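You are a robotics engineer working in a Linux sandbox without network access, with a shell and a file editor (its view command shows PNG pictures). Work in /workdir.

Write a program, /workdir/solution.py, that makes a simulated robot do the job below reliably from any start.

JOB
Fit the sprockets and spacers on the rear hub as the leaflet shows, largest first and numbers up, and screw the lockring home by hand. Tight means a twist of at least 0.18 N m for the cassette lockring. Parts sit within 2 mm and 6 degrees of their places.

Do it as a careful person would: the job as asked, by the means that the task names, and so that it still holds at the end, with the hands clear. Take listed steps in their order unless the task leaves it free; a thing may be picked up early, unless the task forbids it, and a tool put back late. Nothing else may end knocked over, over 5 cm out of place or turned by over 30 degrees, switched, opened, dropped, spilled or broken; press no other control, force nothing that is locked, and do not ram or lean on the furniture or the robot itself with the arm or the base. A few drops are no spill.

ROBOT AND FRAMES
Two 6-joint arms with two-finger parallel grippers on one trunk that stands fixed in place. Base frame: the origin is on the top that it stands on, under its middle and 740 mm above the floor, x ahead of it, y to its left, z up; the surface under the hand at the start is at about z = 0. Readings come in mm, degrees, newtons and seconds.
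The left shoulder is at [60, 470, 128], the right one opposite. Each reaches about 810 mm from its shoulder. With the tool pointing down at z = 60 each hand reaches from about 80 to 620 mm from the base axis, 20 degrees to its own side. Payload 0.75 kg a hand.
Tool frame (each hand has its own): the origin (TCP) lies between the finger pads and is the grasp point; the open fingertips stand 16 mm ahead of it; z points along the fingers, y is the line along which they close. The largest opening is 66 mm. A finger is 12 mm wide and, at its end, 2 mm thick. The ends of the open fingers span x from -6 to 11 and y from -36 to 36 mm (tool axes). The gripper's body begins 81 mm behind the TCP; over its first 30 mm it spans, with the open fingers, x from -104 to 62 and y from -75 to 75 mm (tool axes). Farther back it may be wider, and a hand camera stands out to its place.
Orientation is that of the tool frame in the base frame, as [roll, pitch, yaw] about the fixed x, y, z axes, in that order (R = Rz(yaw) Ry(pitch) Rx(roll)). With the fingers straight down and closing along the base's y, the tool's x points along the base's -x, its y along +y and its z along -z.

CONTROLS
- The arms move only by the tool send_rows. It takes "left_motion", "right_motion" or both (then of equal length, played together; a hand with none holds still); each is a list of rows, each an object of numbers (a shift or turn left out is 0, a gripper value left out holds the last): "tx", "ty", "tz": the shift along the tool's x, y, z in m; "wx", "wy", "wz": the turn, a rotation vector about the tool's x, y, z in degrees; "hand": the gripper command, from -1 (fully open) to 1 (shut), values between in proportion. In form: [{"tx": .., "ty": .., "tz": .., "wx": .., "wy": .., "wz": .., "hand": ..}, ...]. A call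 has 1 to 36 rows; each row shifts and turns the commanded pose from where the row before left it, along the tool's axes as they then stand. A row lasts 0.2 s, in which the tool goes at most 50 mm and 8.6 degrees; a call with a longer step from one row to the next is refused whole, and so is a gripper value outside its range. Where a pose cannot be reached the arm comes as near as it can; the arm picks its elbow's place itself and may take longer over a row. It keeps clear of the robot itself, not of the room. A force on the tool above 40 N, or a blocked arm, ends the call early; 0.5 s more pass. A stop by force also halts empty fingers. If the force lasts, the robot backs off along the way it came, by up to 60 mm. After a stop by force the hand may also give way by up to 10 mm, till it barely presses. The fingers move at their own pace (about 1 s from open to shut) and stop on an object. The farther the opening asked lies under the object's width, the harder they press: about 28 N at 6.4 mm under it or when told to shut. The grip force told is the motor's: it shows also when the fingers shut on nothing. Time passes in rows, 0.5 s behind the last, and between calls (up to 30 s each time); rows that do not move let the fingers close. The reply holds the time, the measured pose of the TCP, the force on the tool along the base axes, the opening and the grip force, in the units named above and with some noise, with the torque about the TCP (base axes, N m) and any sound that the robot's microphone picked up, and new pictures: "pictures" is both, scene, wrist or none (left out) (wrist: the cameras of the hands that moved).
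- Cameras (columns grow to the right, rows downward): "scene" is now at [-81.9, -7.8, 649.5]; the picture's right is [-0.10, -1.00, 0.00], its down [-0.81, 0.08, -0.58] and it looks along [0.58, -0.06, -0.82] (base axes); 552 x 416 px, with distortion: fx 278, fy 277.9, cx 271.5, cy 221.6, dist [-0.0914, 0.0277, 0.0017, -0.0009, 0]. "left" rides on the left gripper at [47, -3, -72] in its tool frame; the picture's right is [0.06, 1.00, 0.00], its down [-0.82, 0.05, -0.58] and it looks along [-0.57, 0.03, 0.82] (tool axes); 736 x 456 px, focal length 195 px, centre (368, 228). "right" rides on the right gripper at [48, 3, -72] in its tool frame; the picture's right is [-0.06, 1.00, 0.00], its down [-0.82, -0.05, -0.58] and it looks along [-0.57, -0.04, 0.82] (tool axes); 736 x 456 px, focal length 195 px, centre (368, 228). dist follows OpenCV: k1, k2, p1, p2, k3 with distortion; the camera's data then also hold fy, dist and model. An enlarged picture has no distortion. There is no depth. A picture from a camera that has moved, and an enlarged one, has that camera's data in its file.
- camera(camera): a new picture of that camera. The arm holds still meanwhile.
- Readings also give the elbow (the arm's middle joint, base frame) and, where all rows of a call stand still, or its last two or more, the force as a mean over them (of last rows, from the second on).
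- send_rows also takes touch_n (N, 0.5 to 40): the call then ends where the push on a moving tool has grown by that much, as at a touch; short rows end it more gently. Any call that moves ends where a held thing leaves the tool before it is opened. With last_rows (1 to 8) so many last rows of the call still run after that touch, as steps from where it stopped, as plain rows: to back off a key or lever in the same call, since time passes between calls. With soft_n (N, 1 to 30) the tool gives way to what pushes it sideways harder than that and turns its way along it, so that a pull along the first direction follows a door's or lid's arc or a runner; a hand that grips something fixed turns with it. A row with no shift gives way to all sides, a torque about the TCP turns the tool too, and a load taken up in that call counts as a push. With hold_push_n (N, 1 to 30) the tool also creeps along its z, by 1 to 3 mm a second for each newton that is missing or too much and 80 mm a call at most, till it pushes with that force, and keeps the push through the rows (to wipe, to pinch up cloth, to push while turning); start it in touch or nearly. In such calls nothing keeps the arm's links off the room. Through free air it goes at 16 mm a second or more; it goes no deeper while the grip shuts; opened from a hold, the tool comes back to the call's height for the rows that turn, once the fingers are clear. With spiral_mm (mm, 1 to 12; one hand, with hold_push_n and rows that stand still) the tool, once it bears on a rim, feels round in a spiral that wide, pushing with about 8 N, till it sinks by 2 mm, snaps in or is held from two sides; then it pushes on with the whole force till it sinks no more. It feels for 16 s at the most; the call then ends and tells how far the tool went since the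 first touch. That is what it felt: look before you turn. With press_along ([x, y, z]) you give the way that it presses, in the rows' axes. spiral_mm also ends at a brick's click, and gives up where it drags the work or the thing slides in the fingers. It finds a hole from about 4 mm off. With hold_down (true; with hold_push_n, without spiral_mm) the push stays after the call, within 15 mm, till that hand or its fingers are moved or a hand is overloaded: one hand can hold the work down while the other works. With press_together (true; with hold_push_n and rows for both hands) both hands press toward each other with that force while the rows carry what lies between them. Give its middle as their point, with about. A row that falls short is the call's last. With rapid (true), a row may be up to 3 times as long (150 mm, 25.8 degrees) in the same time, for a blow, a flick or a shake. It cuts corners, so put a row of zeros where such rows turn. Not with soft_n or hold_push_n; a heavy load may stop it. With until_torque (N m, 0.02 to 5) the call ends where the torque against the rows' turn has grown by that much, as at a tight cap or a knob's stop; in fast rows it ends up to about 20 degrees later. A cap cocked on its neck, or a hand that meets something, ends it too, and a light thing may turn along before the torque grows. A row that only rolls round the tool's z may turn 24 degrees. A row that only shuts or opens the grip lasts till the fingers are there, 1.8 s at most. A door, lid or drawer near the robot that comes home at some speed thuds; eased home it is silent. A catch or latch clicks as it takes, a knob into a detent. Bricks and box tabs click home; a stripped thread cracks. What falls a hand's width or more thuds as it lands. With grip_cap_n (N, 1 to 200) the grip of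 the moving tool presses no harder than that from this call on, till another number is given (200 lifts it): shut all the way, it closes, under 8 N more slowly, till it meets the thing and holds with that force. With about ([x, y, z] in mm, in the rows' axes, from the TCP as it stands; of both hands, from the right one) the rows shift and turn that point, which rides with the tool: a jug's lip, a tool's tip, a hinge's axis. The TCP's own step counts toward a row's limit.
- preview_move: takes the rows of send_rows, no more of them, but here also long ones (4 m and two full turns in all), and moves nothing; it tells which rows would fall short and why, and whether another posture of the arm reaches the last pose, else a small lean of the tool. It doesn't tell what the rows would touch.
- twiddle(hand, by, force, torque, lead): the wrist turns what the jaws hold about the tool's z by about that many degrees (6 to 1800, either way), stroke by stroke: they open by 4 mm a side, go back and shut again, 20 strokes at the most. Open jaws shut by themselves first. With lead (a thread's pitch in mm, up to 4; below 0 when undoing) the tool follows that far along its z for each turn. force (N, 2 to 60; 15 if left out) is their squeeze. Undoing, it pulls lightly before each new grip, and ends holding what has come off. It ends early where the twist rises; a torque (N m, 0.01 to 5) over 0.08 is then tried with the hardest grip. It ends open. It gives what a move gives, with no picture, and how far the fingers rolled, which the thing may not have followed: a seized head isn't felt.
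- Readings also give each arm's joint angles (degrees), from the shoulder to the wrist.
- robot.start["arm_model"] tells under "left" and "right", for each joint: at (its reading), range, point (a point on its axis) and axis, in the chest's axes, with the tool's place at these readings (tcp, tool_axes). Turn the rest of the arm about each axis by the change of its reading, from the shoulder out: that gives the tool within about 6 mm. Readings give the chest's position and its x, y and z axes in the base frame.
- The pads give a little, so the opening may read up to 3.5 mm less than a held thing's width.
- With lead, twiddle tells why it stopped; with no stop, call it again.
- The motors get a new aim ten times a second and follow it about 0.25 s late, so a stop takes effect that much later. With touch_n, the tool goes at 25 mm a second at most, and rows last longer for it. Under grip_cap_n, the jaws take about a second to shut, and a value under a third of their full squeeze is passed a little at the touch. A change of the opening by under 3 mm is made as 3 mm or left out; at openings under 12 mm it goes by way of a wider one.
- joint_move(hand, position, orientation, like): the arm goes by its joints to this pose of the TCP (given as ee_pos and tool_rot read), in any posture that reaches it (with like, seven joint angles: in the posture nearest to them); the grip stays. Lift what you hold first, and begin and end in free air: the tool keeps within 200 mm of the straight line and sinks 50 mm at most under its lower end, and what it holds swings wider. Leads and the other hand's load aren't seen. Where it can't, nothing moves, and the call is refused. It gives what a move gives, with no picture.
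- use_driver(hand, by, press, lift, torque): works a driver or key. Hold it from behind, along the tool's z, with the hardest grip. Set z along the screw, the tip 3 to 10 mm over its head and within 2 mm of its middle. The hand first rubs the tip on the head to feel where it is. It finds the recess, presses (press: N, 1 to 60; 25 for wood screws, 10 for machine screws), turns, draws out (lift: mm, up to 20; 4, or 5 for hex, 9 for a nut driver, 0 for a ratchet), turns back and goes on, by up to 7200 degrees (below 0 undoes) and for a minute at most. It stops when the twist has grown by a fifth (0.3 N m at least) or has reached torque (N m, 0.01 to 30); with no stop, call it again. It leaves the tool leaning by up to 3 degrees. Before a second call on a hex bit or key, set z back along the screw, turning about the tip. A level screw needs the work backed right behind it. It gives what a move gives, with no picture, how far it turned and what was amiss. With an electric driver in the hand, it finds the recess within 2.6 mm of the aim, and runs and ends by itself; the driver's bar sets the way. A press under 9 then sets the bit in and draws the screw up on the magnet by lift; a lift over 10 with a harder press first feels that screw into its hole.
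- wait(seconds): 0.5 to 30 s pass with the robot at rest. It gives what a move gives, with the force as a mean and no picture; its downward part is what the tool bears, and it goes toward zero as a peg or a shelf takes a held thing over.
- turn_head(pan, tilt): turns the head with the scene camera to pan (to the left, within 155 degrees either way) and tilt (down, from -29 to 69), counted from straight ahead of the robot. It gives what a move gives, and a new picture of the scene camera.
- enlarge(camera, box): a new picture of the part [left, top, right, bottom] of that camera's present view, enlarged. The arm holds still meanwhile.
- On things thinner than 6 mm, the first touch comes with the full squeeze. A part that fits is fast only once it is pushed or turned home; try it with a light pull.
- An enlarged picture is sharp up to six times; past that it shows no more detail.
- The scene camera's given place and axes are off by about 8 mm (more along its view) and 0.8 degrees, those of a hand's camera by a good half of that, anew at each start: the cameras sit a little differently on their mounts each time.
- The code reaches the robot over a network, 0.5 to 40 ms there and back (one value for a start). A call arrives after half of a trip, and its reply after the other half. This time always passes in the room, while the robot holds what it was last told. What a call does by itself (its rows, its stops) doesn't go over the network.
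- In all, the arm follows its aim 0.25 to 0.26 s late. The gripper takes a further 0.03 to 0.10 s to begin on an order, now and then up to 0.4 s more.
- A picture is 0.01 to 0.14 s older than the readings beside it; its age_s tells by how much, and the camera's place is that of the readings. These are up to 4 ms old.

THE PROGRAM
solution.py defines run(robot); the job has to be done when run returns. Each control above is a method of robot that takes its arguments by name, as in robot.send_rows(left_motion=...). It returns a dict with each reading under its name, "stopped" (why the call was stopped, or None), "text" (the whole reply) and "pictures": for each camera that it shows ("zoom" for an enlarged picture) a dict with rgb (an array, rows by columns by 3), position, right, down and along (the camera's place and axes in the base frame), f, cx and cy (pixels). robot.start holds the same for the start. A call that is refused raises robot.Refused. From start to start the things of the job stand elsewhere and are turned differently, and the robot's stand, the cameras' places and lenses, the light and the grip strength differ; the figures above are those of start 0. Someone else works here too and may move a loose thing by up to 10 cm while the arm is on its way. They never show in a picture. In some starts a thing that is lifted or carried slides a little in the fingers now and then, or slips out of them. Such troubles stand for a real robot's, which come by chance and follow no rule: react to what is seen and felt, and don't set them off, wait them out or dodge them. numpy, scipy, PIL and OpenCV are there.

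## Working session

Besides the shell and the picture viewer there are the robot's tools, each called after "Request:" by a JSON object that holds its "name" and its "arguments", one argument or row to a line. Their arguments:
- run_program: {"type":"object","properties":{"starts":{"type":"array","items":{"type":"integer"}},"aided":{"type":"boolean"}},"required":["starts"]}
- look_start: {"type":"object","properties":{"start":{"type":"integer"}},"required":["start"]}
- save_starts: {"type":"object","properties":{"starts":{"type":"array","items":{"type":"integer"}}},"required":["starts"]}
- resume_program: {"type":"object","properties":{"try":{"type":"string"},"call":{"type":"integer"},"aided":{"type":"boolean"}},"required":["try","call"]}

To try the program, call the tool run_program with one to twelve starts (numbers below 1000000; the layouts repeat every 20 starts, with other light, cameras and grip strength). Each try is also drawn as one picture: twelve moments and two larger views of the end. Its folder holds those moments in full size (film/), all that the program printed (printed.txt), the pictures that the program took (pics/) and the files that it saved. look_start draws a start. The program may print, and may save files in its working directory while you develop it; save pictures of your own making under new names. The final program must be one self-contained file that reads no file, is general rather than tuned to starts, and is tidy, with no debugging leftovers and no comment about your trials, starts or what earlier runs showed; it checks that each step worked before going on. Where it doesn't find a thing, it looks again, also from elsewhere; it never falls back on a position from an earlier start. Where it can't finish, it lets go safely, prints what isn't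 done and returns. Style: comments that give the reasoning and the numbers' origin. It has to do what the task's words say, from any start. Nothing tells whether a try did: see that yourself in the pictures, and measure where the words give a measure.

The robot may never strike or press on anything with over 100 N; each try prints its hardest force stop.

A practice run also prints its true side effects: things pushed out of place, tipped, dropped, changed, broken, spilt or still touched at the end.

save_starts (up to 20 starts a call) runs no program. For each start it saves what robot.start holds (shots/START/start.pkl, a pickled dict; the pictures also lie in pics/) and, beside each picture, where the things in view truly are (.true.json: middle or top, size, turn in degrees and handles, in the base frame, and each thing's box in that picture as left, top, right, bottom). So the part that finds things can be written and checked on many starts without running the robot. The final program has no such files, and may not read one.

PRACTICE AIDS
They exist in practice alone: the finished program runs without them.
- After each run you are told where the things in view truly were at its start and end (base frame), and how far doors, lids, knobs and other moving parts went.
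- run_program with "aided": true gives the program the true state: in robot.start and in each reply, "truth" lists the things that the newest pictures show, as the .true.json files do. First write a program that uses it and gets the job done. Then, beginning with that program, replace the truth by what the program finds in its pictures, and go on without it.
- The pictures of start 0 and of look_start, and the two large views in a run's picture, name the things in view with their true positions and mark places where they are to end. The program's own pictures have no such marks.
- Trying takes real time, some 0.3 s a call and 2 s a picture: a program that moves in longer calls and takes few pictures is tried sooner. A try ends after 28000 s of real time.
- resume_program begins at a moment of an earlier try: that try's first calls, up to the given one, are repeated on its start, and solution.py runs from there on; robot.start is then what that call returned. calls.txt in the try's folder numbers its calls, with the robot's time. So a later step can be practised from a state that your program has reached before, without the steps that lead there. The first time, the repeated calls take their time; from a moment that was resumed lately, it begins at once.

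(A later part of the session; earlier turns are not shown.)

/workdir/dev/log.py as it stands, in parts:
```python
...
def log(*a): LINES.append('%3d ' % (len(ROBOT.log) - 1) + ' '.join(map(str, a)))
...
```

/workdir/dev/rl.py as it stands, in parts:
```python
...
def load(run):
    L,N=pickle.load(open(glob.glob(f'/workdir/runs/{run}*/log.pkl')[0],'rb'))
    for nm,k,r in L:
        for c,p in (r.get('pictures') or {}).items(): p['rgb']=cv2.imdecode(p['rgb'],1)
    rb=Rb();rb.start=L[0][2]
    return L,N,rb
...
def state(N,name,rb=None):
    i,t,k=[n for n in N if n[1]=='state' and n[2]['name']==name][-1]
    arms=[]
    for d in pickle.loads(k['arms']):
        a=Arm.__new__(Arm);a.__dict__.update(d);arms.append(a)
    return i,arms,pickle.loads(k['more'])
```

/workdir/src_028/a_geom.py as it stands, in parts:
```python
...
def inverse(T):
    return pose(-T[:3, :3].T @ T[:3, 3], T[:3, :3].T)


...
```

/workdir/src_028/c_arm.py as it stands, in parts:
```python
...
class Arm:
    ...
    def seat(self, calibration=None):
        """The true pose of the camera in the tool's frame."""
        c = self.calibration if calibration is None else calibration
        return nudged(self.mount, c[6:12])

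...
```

```bash
cd /workdir; cat > dev/inhand.py <<'E'
exec(open('/workdir/dev/rl.py').read())
for d in sorted(sum([glob.glob(f'/workdir/runs/{r}*') for r in sys.argv[1:]],[])):
    L,N=pickle.load(open(d+'/log.pkl','rb'))
    i,arms,_=state(N,'cal'); A={x.side:x for x in arms}; out={'left':[],'right':[]}; new=False
    for i,t,k in N:
        if t!='fit': continue
        if k['tag']=='located': new=True
        if k['tag']=='held' and new:
            new=False; nm,T=k['poses'][0]; side='right' if nm[0]=='1' else 'left'
            H=A[side].seat()@inverse(k['cam'])@T
            out[side].append('%s %.1f'%(nm[:2],H[1,3]))
    print(d[14:],'L',' '.join(out['left']),'| R',' '.join(out['right']),'|',A['left'].calibration[6:9],A['right'].calibration[6:9])
E
python3 dev/inhand.py 026 028 033
```

```text
026_start0 L cl 29.0 sp -0.0 | R 17 -0.0 | [-2.47 -5.14 12.21] [-1.26 -0.63  4.32]
026_start1 L cl 29.3 sp 0.1 sp 0.1 sp 0.1 lo 0.4 | R 17 0.0 15 -0.0 13 -0.0 11 -0.0 | [  1.92  -2.24 -11.01] [ 2.44 -4.42 -6.7 ]
026_start2 L cl 29.1 sp -0.0 sp -0.0 sp -0.0 | R 17 -0.0 15 -0.1 13 -0.1 11 -0.1 | [-0.04 -5.15  0.13] [-3.31  0.22  0.7 ]
026_start6 L cl 29.9 sp 0.2 | R  | [3.64 4.23 4.41] [-3.45  2.29 -6.35]
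026_start8 L cl 29.5 sp -0.1 sp -0.1 | R 17 0.1 | [ 2.93 -0.95  1.72] [-1.16  1.61 -0.42]
026_start9 L cl 29.3 sp -0.1 sp -0.1 sp -0.1 lo 0.2 | R 17 -0.2 15 -0.1 13 -0.1 11 -0.1 | [ 2.61 -2.07 -2.76] [-2.47 -7.29 -0.24]
028_start10 L cl 29.2 sp -0.2 sp -0.2 sp -0.2 lo -0.1 | R 17 -0.2 15 -0.2 13 -0.1 11 -0.1 | [ 2.09  2.36 -1.54] [ 0.72 -1.74 -5.2 ]
028_start11 L cl 29.3 | R  | [  2.94  -8.56 -12.06] [4.29 1.98 4.16]
028_start15 L cl 29.2 sp -0.0 | R 17 -0.3 | [-2.97  1.78 -7.68] [ 0.54 -2.3   2.33]
028_start3 L cl 30.4 | R  | [  1.41   0.32 -10.23] [-0.07  4.5   0.94]
028_start5 L cl 29.4 sp -0.0 sp -0.0 sp -0.0 lo 0.2 | R 17 0.1 15 0.0 13 0.1 11 0.1 | [-1.97 -2.45  2.79] [ 0.25 -2.48 -1.34]
028_start7 L cl 29.4 sp -0.0 | R 17 0.3 | [-2.26  0.58 -6.87] [0.64 2.39 4.84]
033_start20 L cl 29.5 sp 0.2 sp 0.2 sp 0.1 lo 0.3 | R 17 -0.2 15 -0.3 13 -0.3 11 -0.2 | [ 5.53  1.9  -6.16] [ 0.56 -1.92  9.62]
033_start21 L cl 29.3 sp -0.0 sp 0.0 sp 0.0 lo 0.2 | R 17 -0.1 15 -0.0 13 -0.0 11 -0.1 11 -0.1 | [-0.28 -3.6   3.19] [ 2.62 -5.4  -7.9 ]
033_start23 L cl 30.2 cl 29.9 cl 29.8 cl 29.6 | R  | [ 3.97 -5.47  4.27] [-0.19 -0.89 -3.24]
033_start26 L cl 29.9 sp 0.1 | R 17 0.2 | [-2.05  0.47 -0.97] [ 0.97 -1.19 -4.26]
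033_start27 L cl 29.5 sp 0.0 sp 0.1 sp 0.1 lo 0.2 | R 17 -0.3 15 -0.2 13 -0.2 11 -0.1 | [ 0.01 -3.16  3.52] [-4.38  1.59  4.86]
033_start30 L cl 29.3 sp -0.2 | R 17 -0.0 | [-4.2   1.82 -6.34] [-3.99 -0.57  6.94]
033_start31 L cl 29.5 sp 0.3 | R 17 -2.8 | [-1.04 -0.51 -8.63] [ 1.36 -2.51  1.32]
033_start35 L cl 29.3 sp -0.0 sp -0.0 sp -0.0 | R 17 -0.1 15 -0.2 | [ 0.51 -0.36 12.01] [ 1.32 -1.94 10.31]
```

```bash
cd /workdir && ls -la . src dev && cat build.sh && wc -l src/*.py && cat src/a_geom.py src/b_vision.py
```

```text
.:
total 96
drwxr-xr-x 10 agent agent  4096 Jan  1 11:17 .
drwxr-xr-x 22 root  root   4096 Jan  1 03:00 ..
drwxr-xr-x  2 agent agent  4096 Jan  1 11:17 __pycache__
-rwxr-xr-x  1 agent agent   582 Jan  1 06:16 build.sh
drwxr-xr-x  2 agent agent  4096 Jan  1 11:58 dev
drwxr-xr-x  2 agent agent  4096 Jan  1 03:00 pics
drwxr-xr-x 67 agent agent  4096 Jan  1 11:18 runs
drwxr-xr-x 22 agent agent  4096 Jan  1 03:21 shots
-rw-r--r--  1 agent agent 52088 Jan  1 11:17 solution.py
drwxr-xr-x  2 agent agent  4096 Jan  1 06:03 src
drwxr-xr-x  2 agent agent  4096 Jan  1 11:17 src_028
drwxr-xr-x  3 agent agent  4096 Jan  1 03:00 start0

dev:
total 224
drwxr-xr-x  2 agent agent 4096 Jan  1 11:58 .
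drwxr-xr-x 10 agent agent 4096 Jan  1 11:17 ..
-rw-r--r--  1 agent agent 6634 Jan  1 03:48 ba.py
-rw-r--r--  1 agent agent 2349 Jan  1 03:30 base.py
-rw-r--r--  1 agent agent 2758 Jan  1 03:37 base2.py
-rw-r--r--  1 agent agent  849 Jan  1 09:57 bias.py
-rw-r--r--  1 agent agent 3252 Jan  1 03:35 board0.py
-rw-r--r--  1 agent agent 3678 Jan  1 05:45 common.py
-rw-r--r--  1 agent agent 3326 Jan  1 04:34 dims.py
-rw-r--r--  1 agent agent 1377 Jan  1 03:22 e1.py
-rw-r--r--  1 agent agent 1798 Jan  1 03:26 e2.py
-rw-r--r--  1 agent agent 3079 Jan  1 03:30 e3.py
-rw-r--r--  1 agent agent 3445 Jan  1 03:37 e4.py
-rw-r--r--  1 agent agent 1792 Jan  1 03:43 e5.py
-rw-r--r--  1 agent agent 3733 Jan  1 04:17 finger.py
-rw-r--r--  1 agent agent 2602 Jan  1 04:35 finger2.py
-rw-r--r--  1 agent agent 2614 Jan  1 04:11 fitarm.py
-rw-r--r--  1 agent agent  963 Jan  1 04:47 hubprof.py
-rw-r--r--  1 agent agent  710 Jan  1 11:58 inhand.py
-rw-r--r--  1 agent agent 1692 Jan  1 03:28 kin.py
-rw-r--r--  1 agent agent 2299 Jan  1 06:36 log.py
-rw-r--r--  1 agent agent  541 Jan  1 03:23 mont.py
-rw-r--r--  1 agent agent    0 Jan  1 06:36 none.py
-rw-r--r--  1 agent agent 1113 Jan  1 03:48 par.json
-rw-r--r--  1 agent agent  771 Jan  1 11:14 res.py
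-rw-r--r--  1 agent agent 1343 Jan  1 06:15 rl.py
-rw-r--r--  1 agent agent  714 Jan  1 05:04 show.py
-rw-r--r--  1 agent agent  708 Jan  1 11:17 stat.py
-rw-r--r--  1 agent agent 2005 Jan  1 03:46 stations.py
-rw-r--r--  1 agent agent  671 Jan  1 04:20 t1.py
-rw-r--r--  1 agent agent  819 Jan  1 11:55 t17.py
-rw-r--r--  1 agent agent  875 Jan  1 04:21 t2.py
-rw-r--r--  1 agent agent  999 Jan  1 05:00 t3.py
-rw-r--r--  1 agent agent  702 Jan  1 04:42 t4.py
-rw-r--r--  1 agent agent 2814 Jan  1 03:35 vis.py
-rw-r--r--  1 agent agent 1275 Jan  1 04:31 x1.py
-rw-r--r--  1 agent agent 5615 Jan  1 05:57 x10.py
-rw-r--r--  1 agent agent 6126 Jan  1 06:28 x11.py
-rw-r--r--  1 agent agent  591 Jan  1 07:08 x12.py
-rw-r--r--  1 agent agent  185 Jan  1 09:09 x13.py
-rw-r--r--  1 agent agent 4381 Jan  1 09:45 x14.py
-rw-r--r--  1 agent agent 3377 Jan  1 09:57 x15.py
-rw-r--r--  1 agent agent 1670 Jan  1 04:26 x2.py
-rw-r--r--  1 agent agent  392 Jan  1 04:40 x3.py
-rw-r--r--  1 agent agent 2151 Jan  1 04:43 x4.py
-rw-r--r--  1 agent agent 1377 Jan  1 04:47 x5.py
-rw-r--r--  1 agent agent 1641 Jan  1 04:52 x6.py
-rw-r--r--  1 agent agent 5040 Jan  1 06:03 x7.py
-rw-r--r--  1 agent agent 5320 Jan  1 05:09 x8.py
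-rw-r--r--  1 agent agent 5571 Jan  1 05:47 x9.py

src:
total 72
drwxr-xr-x  2 agent agent  4096 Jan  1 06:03 .
drwxr-xr-x 10 agent agent  4096 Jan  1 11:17 ..
-rw-r--r--  1 agent agent  1840 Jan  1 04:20 a_geom.py
-rw-r--r--  1 agent agent  9390 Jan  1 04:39 b_vision.py
-rw-r--r--  1 agent agent 12486 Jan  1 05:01 c_arm.py
-rw-r--r--  1 agent agent  5605 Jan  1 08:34 d_models.py
-rw-r--r--  1 agent agent  2383 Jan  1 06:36 e_cal.py
-rw-r--r--  1 agent agent  2280 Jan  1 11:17 f_work.py
-rw-r--r--  1 agent agent 15805 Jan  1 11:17 g_job.py
#!/bin/bash
# build.sh xN [run state-name]
cd /workdir; cat src/[a-z]_*.py dev/log.py dev/$1.py > solution.py
if [ -n "$2" ]; then python3 - $2 $3 <<'P'
import sys,pickle,glob,base64
d=glob.glob('/workdir/runs/%s*'%sys.argv[1])[0]
L,N=pickle.load(open(d+'/log.pkl','rb'))
i,t,k=[n for n in N if n[1]=='state' and n[2]['name']==sys.argv[2]][-1]
open('/workdir/solution.py','a').write('\nSTATE = %r\n'%base64.b64encode(pickle.dumps(k)))
print(d,'resume at call',i+len(open(d+'/calls.txt').readlines())-(len(L)-1), 'clock', L[i][2].get('clock'))
P
fi
python3 -m py_compile solution.py
   81 src/a_geom.py
  206 src/b_vision.py
  262 src/c_arm.py
  104 src/d_models.py
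   60 src/e_cal.py
   51 src/f_work.py
  335 src/g_job.py
 1099 total
import cv2
import numpy as np
from scipy.optimize import least_squares
from scipy.spatial.transform import Rotation

DEG = np.pi / 180
UP = np.array([0.0, 0.0, 1.0])


# ---------------------------------------------------------------------------
# Poses: 4 x 4 matrices in mm.  A twist is a shift and a rotation vector (rad).
# ---------------------------------------------------------------------------

def turn(vector):
    return cv2.Rodrigues(np.asarray(vector, float))[0]


def turn_vector(matrix):
    return Rotation.from_matrix(matrix).as_rotvec()


def pose(place=(0, 0, 0), axes=None):
    T = np.eye(4)
    T[:3, 3] = place
    if axes is not None:
        T[:3, :3] = axes
    return T


def flat_pose(x, y, z, yaw=0.0):
    return pose((x, y, z), turn(UP * yaw))


def inverse(T):
    return pose(-T[:3, :3].T @ T[:3, 3], T[:3, :3].T)


def apply(T, points):
    return np.asarray(points) @ T[:3, :3].T + T[:3, 3]


def nudged(T, twist):
    """T moved by a twist in its own axes."""
    return T @ pose(twist[:3], turn(twist[3:]))


def twist_between(A, B):
    """The twist that nudges A into B."""
    D = inverse(A) @ B
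    return np.r_[D[:3, 3], turn_vector(D[:3, :3])]


def raised(T, height):
    return pose(UP * height) @ T


def nearest_rotation(columns):
    U, _, V = np.linalg.svd(np.array(columns, float).T)
    return U @ V


def yaw_of(T):
    return np.arctan2(T[1, 0] - T[0, 1], T[0, 0] + T[1, 1])


def tilt_of(T):
    return np.arccos(np.clip(T[2, 2], -1, 1))


def wrapped(angle, period=2 * np.pi):
    return (angle + period / 2) % period - period / 2


def spread(mm, degrees):
    """Six standard deviations of a twist."""
    return np.r_[np.broadcast_to(mm, 3), np.broadcast_to(degrees, 3) * DEG]


def polar(radius, angle):
    return np.stack([radius * np.cos(angle), radius * np.sin(angle)], -1)


# ---------------------------------------------------------------------------
# Pictures and edge fitting
# ---------------------------------------------------------------------------

def blueness(rgb):
    return 4 * (rgb[..., 2] - rgb[..., 0]) / (rgb.sum(-1) + 40)


def woodiness(rgb):
    return (rgb[..., 0] - rgb[..., 2] + 0.3 * rgb[..., 1]) / 130


def redness(rgb):
    return 3 * (rgb[..., 0] - rgb[..., 1]) / (rgb.sum(-1) + 40)


def brightness(rgb):
    return np.sqrt(np.maximum(rgb.mean(-1), 0)) / 8


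def darkness(rgb):
    return -brightness(rgb)


class Edges:
    """Points on a thing's edges, in its own frame.

    `along` is the edge's direction, with the thing on its left as seen from the
    camera.  `tint` is a colour measure that is higher on the thing than beside
    it, or None where that depends on the background.  `wall` is how far the
    side goes down from the edge: where the side shows, its foot is the outline.
    """

    def __init__(self, points, along, tint=None, wall=0.0):
        self.points = np.array(points, float)
        self.along = along / np.linalg.norm(along, axis=1, keepdims=True)
        self.tint, self.wall = tint, wall

    def outline(self, eye):
        """The points that make the outline for a camera at `eye`."""
        if not self.wall:
            return self.points
        shows = np.sum(np.cross(self.along, UP) * (eye - self.points), 1) > 0
        return self.points - np.outer(shows, UP * self.wall)


def circle(radius, z, count, centre=(0, 0), hole=False, **looks):
    angle = np.arange(count) * 2 * np.pi / count
    along = np.c_[-np.sin(angle), np.cos(angle), 0 * angle]
    return Edges(np.c_[polar(radius, angle) + centre, z + 0 * angle], -along if hole else along, **looks)


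def polygon(corners, z, step, margin, **looks):
    """The sides of a counter-clockwise polygon, short of its corners by `margin`."""
    corners = np.c_[corners, np.full(len(corners), z)]
    points, along = [], []
    for a, b in zip(corners, np.roll(corners, -1, 0)):
        length = np.linalg.norm(b - a)
        for t in np.linspace(margin, length - margin, max(2, round(length / step))):
            points.append(a + (b - a) * t / length)
            along.append(b - a)
    return Edges(points, np.array(along), **looks)


def rectangle(x, y):
    return np.array([(-x, -y), (x, -y), (x, y), (-x, y)])


def merged(edges):
    return Edges(np.vstack([e.points for e in edges]), np.vstack([e.along for e in edges]),
                 edges[0].tint, edges[0].wall)


class View:
    """A picture, with the pose of its camera in the frame of the board."""

    def __init__(self, picture, camera):
        self.rgb = np.asarray(picture["rgb"], np.float32)
        self.camera, self.focal = camera, picture["f"]
        self.centre = np.array([picture["cx"], picture["cy"]]) - 0.5
        self.size = np.array(self.rgb.shape[1::-1])
        self.hidden = np.zeros(self.rgb.shape[:2], np.float32)
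        self.blurred = {}

    def pixels(self, in_camera):
        return self.centre + self.focal * in_camera[..., :2] / np.maximum(in_camera[..., 2:], 1.0)

    def project(self, points):
        return self.pixels(apply(inverse(self.camera), points))

    def scale(self, point):
        """Pixels per mm at a point."""
        return self.focal / max(apply(inverse(self.camera), point)[2], 20.0)

    @staticmethod
    def sample(image, pixels):
        flat = pixels.reshape(-1, 2).astype(np.float32)
        rows = np.vstack([flat, np.zeros((-len(flat) % 4096, 2), np.float32)]).reshape(-1, 4096, 2)
        values = cv2.remap(image, rows, None, cv2.INTER_LINEAR, borderMode=cv2.BORDER_REPLICATE)
        return values.reshape(-1, *image.shape[2:])[:len(flat)].reshape(pixels.shape[:-1] + image.shape[2:])

    def colour(self, pixels, blur=0.8):
        if blur not in self.blurred:
            self.blurred[blur] = cv2.GaussianBlur(self.rgb, (0, 0), blur)
        return self.sample(self.blurred[blur], pixels)

    def shows(self, pixels, margin=2.0):
        inside = np.all((pixels > margin) & (pixels < self.size - 1 - margin), -1)
        return inside & (self.sample(self.hidden, pixels) < 0.01)

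    def hide(self, corners):
        """Leave out what lies behind the convex body with these corners."""
        hull = cv2.convexHull(np.clip(self.project(corners), -9000, 9000).astype(np.int32))
        cv2.fillConvexPoly(self.hidden, hull, 1.0)

    def trace(self, points, along, poses):
        """Pixels and outward normals of edge points, for one pose or a stack of them."""
        T = inverse(self.camera) @ poses
        axes = np.swapaxes(T[..., :3, :3], -1, -2)
        in_camera = points @ axes + T[..., None, :3, 3]
        pixels = self.pixels(in_camera)
        way = self.pixels(in_camera + 0.01 * along @ axes) - pixels
        normals = way[..., ::-1] * [-1, 1] / (np.linalg.norm(way, axis=-1, keepdims=True) + 1e-12)
        return pixels, normals, self.shows(pixels) & (in_camera[..., 2] > 15)

    def match(self, edges, T, reach):
        """For each edge point, the likeliest colour step within `reach` pixels across it."""
        points = edges.outline(apply(inverse(T), self.camera[:3, 3]))
        pixels, normals, visible = self.trace(points, edges.along, T)
        points, pixels, normals = points[visible], pixels[visible], normals[visible]
        if not len(points):
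            return points, pixels, normals, 0
        across = np.arange(-np.ceil(reach) - 1, np.ceil(reach) + 1.1, 0.5)
        line = pixels[:, None] + across[:, None] * normals[:, None]
        colours = self.colour(line)
        step = np.linalg.norm(colours[:, 2:] - colours[:, :-2], axis=2)
        before, here, after = step[:, :-2], step[:, 1:-1], step[:, 2:]
        peak = (here >= before) & (here >= after) & (here > 4) & self.shows(line[:, 2:-2])
        merit = np.sqrt(here)
        if edges.tint:
            tint = edges.tint(colours)
            merit = np.sqrt(np.clip(tint[:, :-4] - tint[:, 4:], 0, None))
            peak &= merit > 0.2
        merit = peak * merit * np.exp(-0.5 * (across[2:-2] / reach) ** 2)
        best = np.arange(len(points)), merit.argmax(1)
        curve = np.minimum(before[best] - 2 * here[best] + after[best], -1e-6)
        shift = across[best[1] + 2] + 0.25 * (before[best] - after[best]) / curve
        found = peak[best]
        return points[found], (pixels + shift[:, None] * normals)[found], normals[found], len(points)

    def score(self, shape, poses, slack):
        """How well each of many poses puts the shape on colour steps, give or take `slack` pixels."""
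        total = 0.0
        for edges in shape:
            points = edges.outline(apply(inverse(poses[len(poses) // 2]), self.camera[:3, 3]))
            pixels, normals, visible = self.trace(points, edges.along, poses)
            blur = round(max(1.0, slack / 2))
            inner, outer = (self.colour(pixels + side * slack * normals, blur) for side in (-1, 1))
            if edges.tint:
                step = edges.tint(inner) - edges.tint(outer)
            else:
                step = np.linalg.norm(inner - outer, axis=-1) / 150
            total = total + np.sum(visible * np.clip(step, -0.1, 0.5), -1)
        return total


class Fit:
    """The pose at which a shape's edges meet those in the pictures.

    `sights` pairs views with shapes (lists of Edges), `doubt` is the spread of
    the guess and `reaches` the narrowing search, in mm.  `share` is the part of
    the visible points that found their edge, `weight` the information matrix.
    """

    def __init__(self, sights, guess, doubt, reaches, start=None):
        T = guess if start is None else start
        for reach in reaches:
            matches, self.visible = [], 0
            for view, shape in sights:
                span = np.clip(reach * view.scale(T[:3, 3]), 2.0, 40.0)
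                for edges in shape:
                    *match, visible = view.match(edges, T, span)
                    matches.append((view, max(0.4, 0.2 * span), *match))
                    self.visible += visible
            for _ in range(4):
                self.weight, self.found = np.zeros((6, 6)), 0
                pull = twist_between(guess, T) / doubt ** 2
                for view, noise, points, pixels, normals in matches:
                    to_camera = inverse(view.camera) @ T
                    seen = apply(to_camera, points)
                    miss = np.sum((view.pixels(seen) - pixels) * normals, 1)
                    slope = np.c_[normals, -np.sum(normals * seen[:, :2], 1) / seen[:, 2]]
                    slope = (slope * view.focal / seen[:, 2:]) @ to_camera[:3, :3]
                    slope = np.c_[slope, np.cross(points, slope)]
                    # Neighbouring points err alike, so each counts as no better than a pixel.
                    trust = 1 / (1 + (miss / noise) ** 2) ** 2 / max(1.0, noise) ** 2
                    self.weight += slope.T @ (slope * trust[:, None])
                    pull += slope.T @ (miss * trust)
                    self.found += np.sum(np.abs(miss) < 0.8)
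                T = nudged(T, -np.linalg.solve(self.weight + np.diag(doubt ** -2.0), pull))
        self.pose = T
        self.share = self.found / max(self.visible, 1)
        values, vectors = np.linalg.eigh(self.weight)
        self.root = np.sqrt(np.maximum(values, 0))[:, None] * vectors.T
```

```bash
cd /workdir && cat src/c_arm.py src/d_models.py
```

```text
# ---------------------------------------------------------------------------
# The arms
# ---------------------------------------------------------------------------

class Trouble(Exception):
    """A step did not work out."""


# A finger in the tool's frame, with y counted from its pad: two convex bodies round it.
FINGER_BODIES = [
    np.array([(9, -1, 17), (-2.5, -1, 17), (9, 3, 17), (-2.5, 3, 17),
              (19, 2, -35), (-21, 2, -35), (19, 26, -35), (-21, 26, -35)]),
    np.array([(x, y, z) for x in (-24, 24) for y in (-8, 47) for z in (-35, -62)])]


def hand_axes(heading, lean, camera_ahead):
    """Tool axes with the fingers leaning by `lean` from straight down toward `heading`.

    They close across the heading.  The camera is on the side that they lean
    toward (it then looks nearly straight down), or on the other.
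    """
    down = np.diag([1.0, -1.0, -1.0]) if camera_ahead else np.diag([-1.0, 1.0, -1.0])
    return turn(UP * heading) @ turn([0, -lean, 0]) @ down


def camera_pose(picture):
    return pose(picture["position"], nearest_rotation([picture[k] for k in ("right", "down", "along")]))


class Arm:
    """One arm: its joints as they read, where the hand then truly is, and its moves.

    The true hand is found by a calibration of 16 numbers: the zero of each joint,
    the camera's seat, and the place and turn of the board against the base.
    """

    JOINTS = [0, 1, 3, 4, 5, 6]  # the third reading belongs to no joint
    DOUBT = np.r_[np.array([1, 1, 1, 3, 3, 4]) * DEG, spread((4, 4, 8), 0.5), [20, 20, 1.5, 0.06]]
    # Friction leaves each moving joint this far behind its command (measured).
    LAG = np.array([0.12, 0.6, 0.28, 0.1, 0.1, 0.06]) * DEG

    def __init__(self, robot, side):
        self.robot, self.side = robot, side
        start = robot.start
        model = start["arm_model"][side]
        chest = pose(start["chest position"], nearest_rotation(start["chest axes"]))
        self.q0 = np.array(model["at"])[self.JOINTS] * DEG
        self.limits = np.array(model["range"])[self.JOINTS] * DEG
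        self.pivots = apply(chest, np.array(model["point"])[self.JOINTS])
        self.axes = np.array(model["axis"])[self.JOINTS] @ chest[:3, :3].T
        self.axes /= np.linalg.norm(self.axes, axis=1, keepdims=True)
        self.tool0 = chest @ pose(model["tcp"], nearest_rotation(model["tool_axes"]))
        self.board = np.eye(4)
        self.calibration = np.zeros(len(self.DOUBT))
        self.board_fits = []
        self.bias = np.zeros(3)
        self.take(start)
        self.lens = {key: start["pictures"][side][key] for key in ("f", "cx", "cy")}
        self.lens["size"] = np.array(start["pictures"][side]["rgb"].shape[1::-1])
        self.mount = inverse(self.chain(self.q)[0]) @ camera_pose(start["pictures"][side])
        self.aim = self.q.copy()  # the command, as far as it is known

    # Kinematics

    def chain(self, q):
        """The tool's pose in the base frame, and its Jacobian."""
        T, axes, pivots = np.eye(4), [], []
        for axis, pivot, angle in zip(self.axes, self.pivots, q - self.q0):
            axes.append(T[:3, :3] @ axis)
            pivots.append(apply(T, pivot))
            R = turn(axis * angle)
            T = T @ pose(pivot - R @ pivot, R)
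        T = T @ self.tool0
        return T, np.vstack([np.cross(axes, T[:3, 3] - pivots).T, np.transpose(axes)])

    def tool(self, q=None, calibration=None):
        """The true pose of the tool in the frame of the board."""
        q = self.q if q is None else q
        c = self.calibration if calibration is None else calibration
        return inverse(self.board @ flat_pose(*c[12:])) @ self.chain(q + c[:6])[0]

    def seat(self, calibration=None):
        """The true pose of the camera in the tool's frame."""
        c = self.calibration if calibration is None else calibration
        return nudged(self.mount, c[6:12])

    def solve(self, goal, q, true=True):
        """Joint readings near q that put the tool at `goal`, or None."""
        lever = np.array([1, 1, 1, 200, 200, 200])
        if true:
            goal = self.board @ flat_pose(*self.calibration[12:]) @ goal
        for _ in range(50):
            T, jacobian = self.chain(q + true * self.calibration[:6])
            miss = lever * np.r_[goal[:3, 3] - T[:3, 3], turn_vector(goal[:3, :3] @ T[:3, :3].T)]
            if np.linalg.norm(miss) < 0.005:
                return q
            jacobian = jacobian * lever[:, None]
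            step = np.linalg.solve(jacobian.T @ jacobian + np.eye(6), jacobian.T @ miss)
            q = q + step * min(1.0, 0.3 / np.abs(step).max())
        return None

    def room(self, q):
        """How far the joints are from a limit, a stretched elbow or a straight wrist."""
        if q is None:
            return -np.inf
        return min(np.min(q - self.limits[:, 0]) - 2 * DEG, np.min(self.limits[:, 1] - q) - 2 * DEG,
                   q[2] - 24 * DEG, 158 * DEG - q[2], q[4] - 14 * DEG)

    def posture(self, goal):
        """The elbow-up posture for a pose, or None if there is none."""
        for roll in (0.0, 2.0, -2.0):
            q = self.solve(goal, np.r_[self.q0[0], 0.0, 80 * DEG, 0.0, 80 * DEG, roll])
            if q is not None:
                q[5] = wrapped(q[5])
                return q if self.room(q) > 0 else None
        return None

    def reconcile(self, pairs):
        """Find the camera's told seat, and the constant by which the told tool and camera disagree."""
        rows = np.vstack([np.c_[tool[:3, :3], np.eye(3)] for tool, _ in pairs] + [0.1 * np.eye(6)[3:]])
        shifts = np.concatenate([camera[:3, 3] - tool[:3, 3] for tool, camera in pairs] + [np.zeros(3)])
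        place, self.bias = np.linalg.lstsq(rows, shifts, rcond=None)[0].reshape(2, 3)
        self.mount = pose(place, nearest_rotation(sum(camera[:3, :3].T @ tool[:3, :3] for tool, camera in pairs)))

    def calibrate(self):
        """Fit the calibration to all that the camera has seen of the board and the fingers."""
        def misses(c):
            rows = [c / self.DOUBT]
            for q, camera, root in self.board_fits:
                rows.append(root @ twist_between(np.eye(4), self.tool(q, c) @ self.seat(c) @ inverse(camera)))
            return np.concatenate(rows)
        result = least_squares(misses, self.calibration, x_scale=self.DOUBT, max_nfev=12)
        self.calibration = result.x
        return result.fun[len(self.DOUBT):].reshape(-1, 6)

    # Readings and pictures

    def take(self, reply):
        side = self.side
        axes = Rotation.from_euler("xyz", reply[side + "_tool_rot"], degrees=True).as_matrix()
        q = np.array(reply[side + "_joint angles"])[self.JOINTS] * DEG
        self.reading = pose(reply[side + "_ee_pos"], axes)
        exact = self.solve(pose(self.bias) @ self.reading, q, true=False)
        self.q = q if exact is None else exact  # the pose is told more finely than the joints
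        self.opening = reply[side + "_opening"]
        self.force = np.array(reply[side + "_force"])
        self.reply = reply

    def view(self, picture):
        self.q = self.joints_for(picture, self.q)
        return self.view_from(picture, self.q, self.opening)

    def joints_for(self, picture, near):
        q = self.solve(camera_pose(picture) @ inverse(self.mount), near, true=False)
        return near if q is None else q

    def view_from(self, picture, q, opening):
        view = View(picture, self.tool(q) @ self.seat())
        for side in (-1, 1):
            for body in FINGER_BODIES:
                view.hide(apply(self.tool(q), (body + [0, opening / 2, 0]) * [1, side, 1]))
        return view

    def look(self):
        return self.view(self.robot.camera(camera=self.side)["pictures"][self.side])

    def look_at(self, point, radius):
        """An enlarged picture of a ball round a point."""
        lens, size = self.lens, self.lens["size"]
        x, y, z = apply(inverse(self.tool() @ self.seat()), point)
        if z < 20:
            raise Trouble("the %s camera faces away from what it should see" % self.side)
        centre = np.array([lens["cx"], lens["cy"]]) + lens["f"] * np.array([x, y]) / z
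        # Past six times an enlargement shows no more.
        half = size / 2 * np.clip(2 * radius * lens["f"] * np.linalg.norm([x, y, z]) / z ** 2 / size[1], 1 / 6, 1)
        centre = np.clip(centre, half, size - half)
        box = [int(round(v)) for v in np.r_[centre - half, centre + half]]
        return self.view(self.robot.enlarge(camera=self.side, box=box)["pictures"]["zoom"])

    # Moves

    def send(self, aims, hand=None, rest=2, **options):
        """Command these joint values, a row each, and rest.  Returns why it stopped, or None."""
        rows, before = [], self.chain(self.aim)[0]
        for self.aim in aims:
            after = self.chain(self.aim)[0]
            step = twist_between(before, after) / [1000, 1000, 1000, DEG, DEG, DEG]
            rows.append(dict(zip(("tx", "ty", "tz", "wx", "wy", "wz"), map(float, step))))
            before = after
        rows += [{} for _ in range(rest)]
        if hand is not None:
            rows[0]["hand"] = float(hand)
        for first in range(0, len(rows), 36):
            self.take(self.robot.send_rows(**{self.side + "_motion": rows[first:first + 36]}, **options))
            if self.reply["stopped"]:
                self.aim = self.q.copy()
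                return self.reply["stopped"]
        if np.linalg.norm(twist_between(before, self.chain(self.q)[0])[:3]) > 35:
            self.aim = self.q.copy()
            return "it fell short"
        return None

    def follow(self, path, **options):
        """Take the joints through a path, leading each by its lag."""
        start, aims = self.q, []
        lead = np.clip(self.aim - self.q, -self.LAG, self.LAG)
        for before, q in zip([start] + path, path):
            lead = np.clip(lead + 4 * (q - before), -self.LAG, self.LAG)
            aims.append(q + lead)
        stopped = self.send(aims, **options)
        if stopped:
            raise Trouble("the %s arm was stopped: %s" % (self.side, stopped))
        return lead

    def line(self, goal, speed, q=None):
        """The joint path of a straight move, easing in and out; `speed` in mm a row."""
        q = self.q if q is None else q
        start = self.tool(q)
        twist = twist_between(start, goal)
        length = max(np.linalg.norm(twist[:3]), np.linalg.norm(twist[3:]) * 300)
        count = max(1, int(np.ceil(1.6 * length / speed)))
        path = []
        for t in np.arange(1, count + 1) / count:
            q = self.solve(nudged(start, twist * t * t * (3 - 2 * t)), q)
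            if self.room(q) < -1 * DEG:
                raise Trouble("the %s arm cannot reach that far" % self.side)
            path.append(q)
        return path

    def swing(self, goal, speed=40.0):
        """The path straight through joint space to the joint values `goal`."""
        steps = [self.q + (goal - self.q) * t for t in np.linspace(0, 1, 11)]
        poses = [self.chain(q)[0] for q in steps]
        twists = np.array([twist_between(a, b) for a, b in zip(poses, poses[1:])])
        length = 10 * max(np.linalg.norm(twists[:, :3], axis=1).max(), np.linalg.norm(twists[:, 3:], axis=1).max() * 300)
        count = max(1, int(np.ceil(1.6 * length / speed)))
        return [self.q + (goal - self.q) * t * t * (3 - 2 * t) for t in np.arange(1, count + 1) / count]

    def go(self, path, **options):
        """A move through free air, which also tells how the command lies against the readings."""
        lead = self.follow(path, **options)
        self.aim = self.aim + 0.7 * (self.q + lead - self.aim)

    def move(self, goal, speed=30.0, **options):
        self.go(self.line(goal, speed), **options)

    def grip(self, opening, **options):
        """Ask for an opening in mm; the fingers take a second from open to shut."""
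        hand = np.clip(1 - opening / 33.0, -1, 1)
        return self.send([], hand=hand, rest=4 + int(abs(opening - self.opening) / 13), **options)


    def through(self, poses, **options):
        """Command a row for each pose, whether or not the hand can follow."""
        q, path = self.q, []
        for goal in poses:
            q = self.solve(goal, q)
            if self.room(q) < -1 * DEG:
                raise Trouble("the %s arm cannot reach that far" % self.side)
            path.append(q)
        self.follow(path, **options)

# ---------------------------------------------------------------------------
# The work board and the parts, measured in enlarged pictures.  The board's frame
# has its origin under the board's middle, on the table, with x away from the robot.
# ---------------------------------------------------------------------------

BOARD_TOP = 30.0
BOARD_HALF = (130.0, 270.0)
PEG_TOP = 52.0
RIB_TOP = 48.0  # the parts rest on ribs round the pegs
PEGS = [(-80, 89), (-80, 157), (-80, 225), (60, -215), (-65, -115), (55, -110), (-65, -210)]
HUB_PLACE = (30.0, 0.0)
HUB_TOP = 153.0
SPLINE_PITCH = 40 * DEG

MAT = polygon(rectangle(129.6, 269.6) + (0.3, 0), BOARD_TOP, 5, 5, tint=blueness)
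FRAME = polygon(rectangle(49.15, 59.15) + HUB_PLACE, 37.8, 4, 3, tint=lambda rgb: -blueness(rgb))
ROUGH_BOARD = [polygon(rectangle(*BOARD_HALF), BOARD_TOP, 18, 5, tint=blueness),
               merged([circle(13.9, PEG_TOP, 7, peg, tint=woodiness) for peg in PEGS])]


def teeth(count, z, wall):
    """A sprocket's outline, for a 12.7 mm chain, with a gap toward -y."""
    tip = 6.35 / np.sin(np.pi / count) + 1.7

    def outline(u):
        depth = np.interp(np.abs(u - np.round(u)), [0, .06, .12, .18, .25, .32, .38, .44, .5],
                          [5.16, 4.97, 4.57, 3.62, 2.18, 0.93, 0.05, 0, 0])
        return np.c_[polar(tip - depth, (u / count - 0.25) * 2 * np.pi), z + 0 * u]
    u = np.add.outer(np.arange(count), [-.45, -.3, -.2, -.09, 0, .09, .2, .3, .45]).ravel()
    return Edges(outline(u), outline(u + 0.015) - outline(u - 0.015), wall=wall)


def bore(z, wall):
    """The splined bore: nine notches, one toward -y."""
    points, along = [], []
    for notch in np.arange(9) * SPLINE_PITCH - np.pi / 2:
        for radius, degrees in ((17.44, -5), (17.44, 0), (17.44, 5), (16.25, 15), (16.25, 20), (16.25, 25)):
            points.append(polar(radius, notch + degrees * DEG))
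            along.append(polar(1, notch + (degrees - 90) * DEG))
        for side in (-1, 1):
            points.append(polar(16.9, notch + side * 10.1 * DEG))
            along.append(polar(side, notch + side * 10.1 * DEG))
    flat = np.zeros(len(points))
    return Edges(np.c_[points, flat + z], np.c_[along, flat], wall=wall)


# The hub, with its origin in the middle of its top: the nut in the recess, the rim, the spoke holes.
def hexagon(apothem, z, **looks):
    return polygon(polar(apothem / np.cos(30 * DEG), (np.arange(6) * 60 - 90) * DEG), z, 0.8, 0.8, **looks)


NUT = [hexagon(5.65, -2.0), hexagon(6.52, -2.7)]
RIM = [circle(radius, 0, 40) for radius in (14.05, 14.6)]
SPOKE_HOLES = merged([circle(1.27, -39.6, 6, polar(25.03, k * np.pi / 8), tint=brightness) for k in range(16)])

SHAPES = {
    'cluster': [teeth(28, 2.2, 2.2), teeth(21, 12.2, 0), bore(12.2, 0)],
    '17': [teeth(17, 2, 2), bore(2, 0)], '15': [teeth(15, 2, 2), bore(2, 0)], '13': [teeth(13, 2, 2), bore(2, 0)],
    '11': [teeth(11, 5, 2), bore(5, 0)],
    'spacer': [circle(20.85, 2.8, 72, tint=redness, wall=2.8), circle(17.6, 2.8, 72, hole=True, tint=redness, wall=2.8)],
    'lock': [circle(19.6, 13.4, 60), circle(10.5, 13.5, 48, hole=True)],
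}


def find_board(picture, distortion):
    """The board's pose in the base frame, to about 15 mm, from the head's camera; or None."""
    cell = 4.0
    x, y = np.meshgrid(np.arange(-100, 800, cell), np.arange(-600, 600, cell), indexing="ij")
    seen = apply(inverse(camera_pose(picture)), np.dstack([x, y, BOARD_TOP + 0 * x]))
    flat = seen[..., :2] / np.maximum(seen[..., 2:], 1.0)
    square = np.minimum(np.sum(flat ** 2, -1, keepdims=True), 2.0)
    view = View(picture, np.eye(4))
    pixels = view.centre + view.focal * flat * (1 + distortion[0] * square + distortion[1] * square ** 2)
    rgb = view.colour(pixels)
    lit = view.shows(pixels) & (rgb.mean(-1) > 35)  # the black arms tell nothing either way
    blue = np.where(lit, np.where(blueness(rgb) > 0.3, 1.0, -1.0), 0.0).astype(np.float32)
    best = (0.0, None)
    u, v = np.meshgrid(*[np.arange(-85, 86) * cell] * 2, indexing="ij")
    for yaw in np.arange(-30, 31, 2) * DEG:
        beyond = np.maximum(np.abs(u * np.cos(yaw) + v * np.sin(yaw)) - BOARD_HALF[0],
                            np.abs(v * np.cos(yaw) - u * np.sin(yaw)) - BOARD_HALF[1])
        band = (-np.sign(beyond) * (np.abs(beyond) < 24)).astype(np.float32)
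        merit = cv2.filter2D(blue, -1, band, borderType=cv2.BORDER_CONSTANT) / np.abs(band).sum()
        at = np.unravel_index(merit.argmax(), merit.shape)
        if merit[at] > best[0]:
            best = (merit[at], flat_pose(x[at], y[at], 0, yaw))
    return best


def fit_board(view, search):
    """Fit the mat and the vise's frame, first trying turns of the camera up to `search` degrees."""
    eye = view.camera[:3, 3]
    far = np.sum(np.cross(FRAME.along, UP) * (eye - FRAME.points), 1) < 0  # the near sides show their foot
    shape = [MAT, Edges(FRAME.points[far], FRAME.along[far], FRAME.tint)]
    view.hide([(HUB_PLACE[0] + x, HUB_PLACE[1] + y, z) for x in (-32, 32) for y in (-32, 32) for z in (40, HUB_TOP)])
    if not search:
        return Fit([(view, shape)], np.eye(4), spread(40, 10), (2, 1, 1))
    steps = np.arange(-search, search + 0.1, 2) * DEG
    poses = np.array([view.camera @ pose((0, 0, z), turn((a, b, c))) @ inverse(view.camera)
                      for z in (-12, 0, 12) for a in steps for b in steps for c in steps])
    starts = poses[np.argsort(-view.score(ROUGH_BOARD, poses, 4.0))[:4]]
    fits = [Fit([(view, shape)], np.eye(4), spread(40, 10), (10, 6, 3, 1, 1), start) for start in starts]
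    return max(fits, key=lambda fit: fit.found)
```

```bash
cd /workdir && cat src/e_cal.py src/f_work.py
```

```text
TIP = 16.0  # the fingertips stand this far ahead of the tool's origin


def tips_at(place, axes):
    """The tool pose that puts the point between the fingertips at `place`."""
    return pose(np.asarray(place, float) - TIP * axes[:, 2], axes)


def azimuth(arm, place):
    x, y = np.asarray(place[:2]) - apply(inverse(arm.board), arm.pivots[0])[:2]
    return np.arctan2(y, x)


def park(arm, ahead=True, **options):
    sign = 1 if arm.side == "left" else -1
    goal = inverse(arm.board) @ pose((270, 280 * sign, 230), hand_axes(-0.1 * sign, 0.35, ahead))
    arm.go(arm.swing(arm.posture(goal)), **options)


STATIONS = [(-70, 120, 230, 10, 0, False), (-90, 170, 140, 60, -15, False), (-60, 110, 200, -60, 5, False),
            (-50, 40, 200, 0, 25, False), (-20, 40, 200, 30, 30, True), (-40, 170, 130, 40, 20, True),
            (20, 170, 140, 70, 0, True)]


def sight(arm, shot, search):
    """What a picture tells of the camera's pose against the board."""
    view = arm.view_from(*shot)
    fit = fit_board(view, search)
    return shot[1], inverse(fit.pose) @ view.camera, fit.root, fit


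def refine(arm, shots, pairs):
    """Fit all pictures again from where the calibration now puts them, and the fingers too."""
    arm.reconcile(pairs)
    shots = [(picture, arm.joints_for(picture, q), opening) for picture, q, opening in shots]
    arm.board_fits = [(shot[1], *fit[1:]) for shot, fit in zip(shots, arm.board_fits)]
    arm.calibrate()
    arm.board_fits = [sight(arm, shot, 0)[:3] for shot in shots]
    misses = arm.calibrate()
    log(arm.side, 'calibrated', np.linalg.norm(misses, axis=1))  # dbg


def calibrate(arm):
    sign = 1 if arm.side == "left" else -1
    shots, pairs = [], []
    for x, y, z, heading, lean, ahead in STATIONS:
        place = (x, y * sign, z)
        q = arm.posture(tips_at(place, hand_axes(azimuth(arm, place) + sign * heading * DEG, lean * DEG, ahead)))
        if q is None:
            continue
        arm.go(arm.swing(q))
        picture = arm.robot.camera(camera=arm.side)["pictures"][arm.side]
        pairs.append((arm.reading, camera_pose(picture)))
        arm.view(picture)
        shots.append((picture, arm.q, arm.opening))
        *found, fit = sight(arm, shots[-1], (8, 6, 4, 4, 2, 2, 2)[len(arm.board_fits)])
        arm.board_fits.append(found)
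        misses = arm.calibrate()
    refine(arm, shots, pairs)


HUB = NUT + RIM
REACHES = (3, 2, 1.2, 0.7, 0.4, 0.4)


def find_hub(view, guess, span):
    for step in (0.3, 0.08):
        steps = np.arange(-span, span + 0.01, step)
        poses = np.array([flat_pose(x, y, 0) @ guess for x in steps for y in steps])
        merit = view.score(HUB, poses, 1.0)
        guess, span = poses[merit.argmax()], 0.4
    return Fit([(view, HUB)], guess, spread((0.3, 0.3, 0.1), (0.01, 0.01, 1)), (0.3, 0.3))


def locate(view, shape, guess, span, turns):
    """Fit a level shape near `guess`, first trying shifts up to `span` mm and these turns."""
    steps = np.arange(-span, span + 0.1, 1.0)
    poses = np.array([flat_pose(x, y, 0) @ guess @ flat_pose(0, 0, 0, a * DEG)
                      for x in steps for y in steps for a in turns])
    best = poses[view.score(shape, poses, max(1.5, 0.6 * view.scale(guess[:3, 3]))).argmax()]
    return Fit([(view, shape)], best, spread((3, 3, 0.7), (0.5, 0.5, 5)), (1.2, 0.7, 0.4, 0.4))


def settle(arm, goal, across=0.8, along=1.2, speed=30.0, tries=4):
    for _ in range(tries):
        arm.move(goal, speed)
        miss = apply(arm.tool(), (0, 0, TIP)) - apply(goal, (0, 0, TIP))
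        if np.linalg.norm(miss[:2]) < across and abs(miss[2]) < along:
            return True
    return False


def best_fit(view, shape, guess, doubt, poses, tries=5):
    """Fit from the guess and, unless that is plainly right, from the likeliest of other poses."""
    near = Fit([(view, shape)], guess, doubt, REACHES)
    if near.share > 0.7:
        return near
    merit = view.score(shape, poses, max(2.0, 0.8 * view.scale(guess[:3, 3])))
    fits = [Fit([(view, shape)], poses[k], doubt, REACHES) for k in np.argsort(-merit)[:tries]]
    other = max(fits, key=lambda fit: fit.found)
    # A ring looks much the same at the mirrored tilt, so another pose must be clearly better.
    return other if other.found > 1.2 * near.found else near


def scattered(centre, doubt, count):
    """Twists, as poses, scattered round the pose `centre`."""
    twists = np.random.default_rng(0).normal(size=(count, 6)) * doubt
    poses = np.tile(np.eye(4), (count, 1, 1))
    poses[:, :3, :3], poses[:, :3, 3] = Rotation.from_rotvec(twists[:, 3:]).as_matrix(), twists[:, :3]
    return centre @ poses @ inverse(centre)
```

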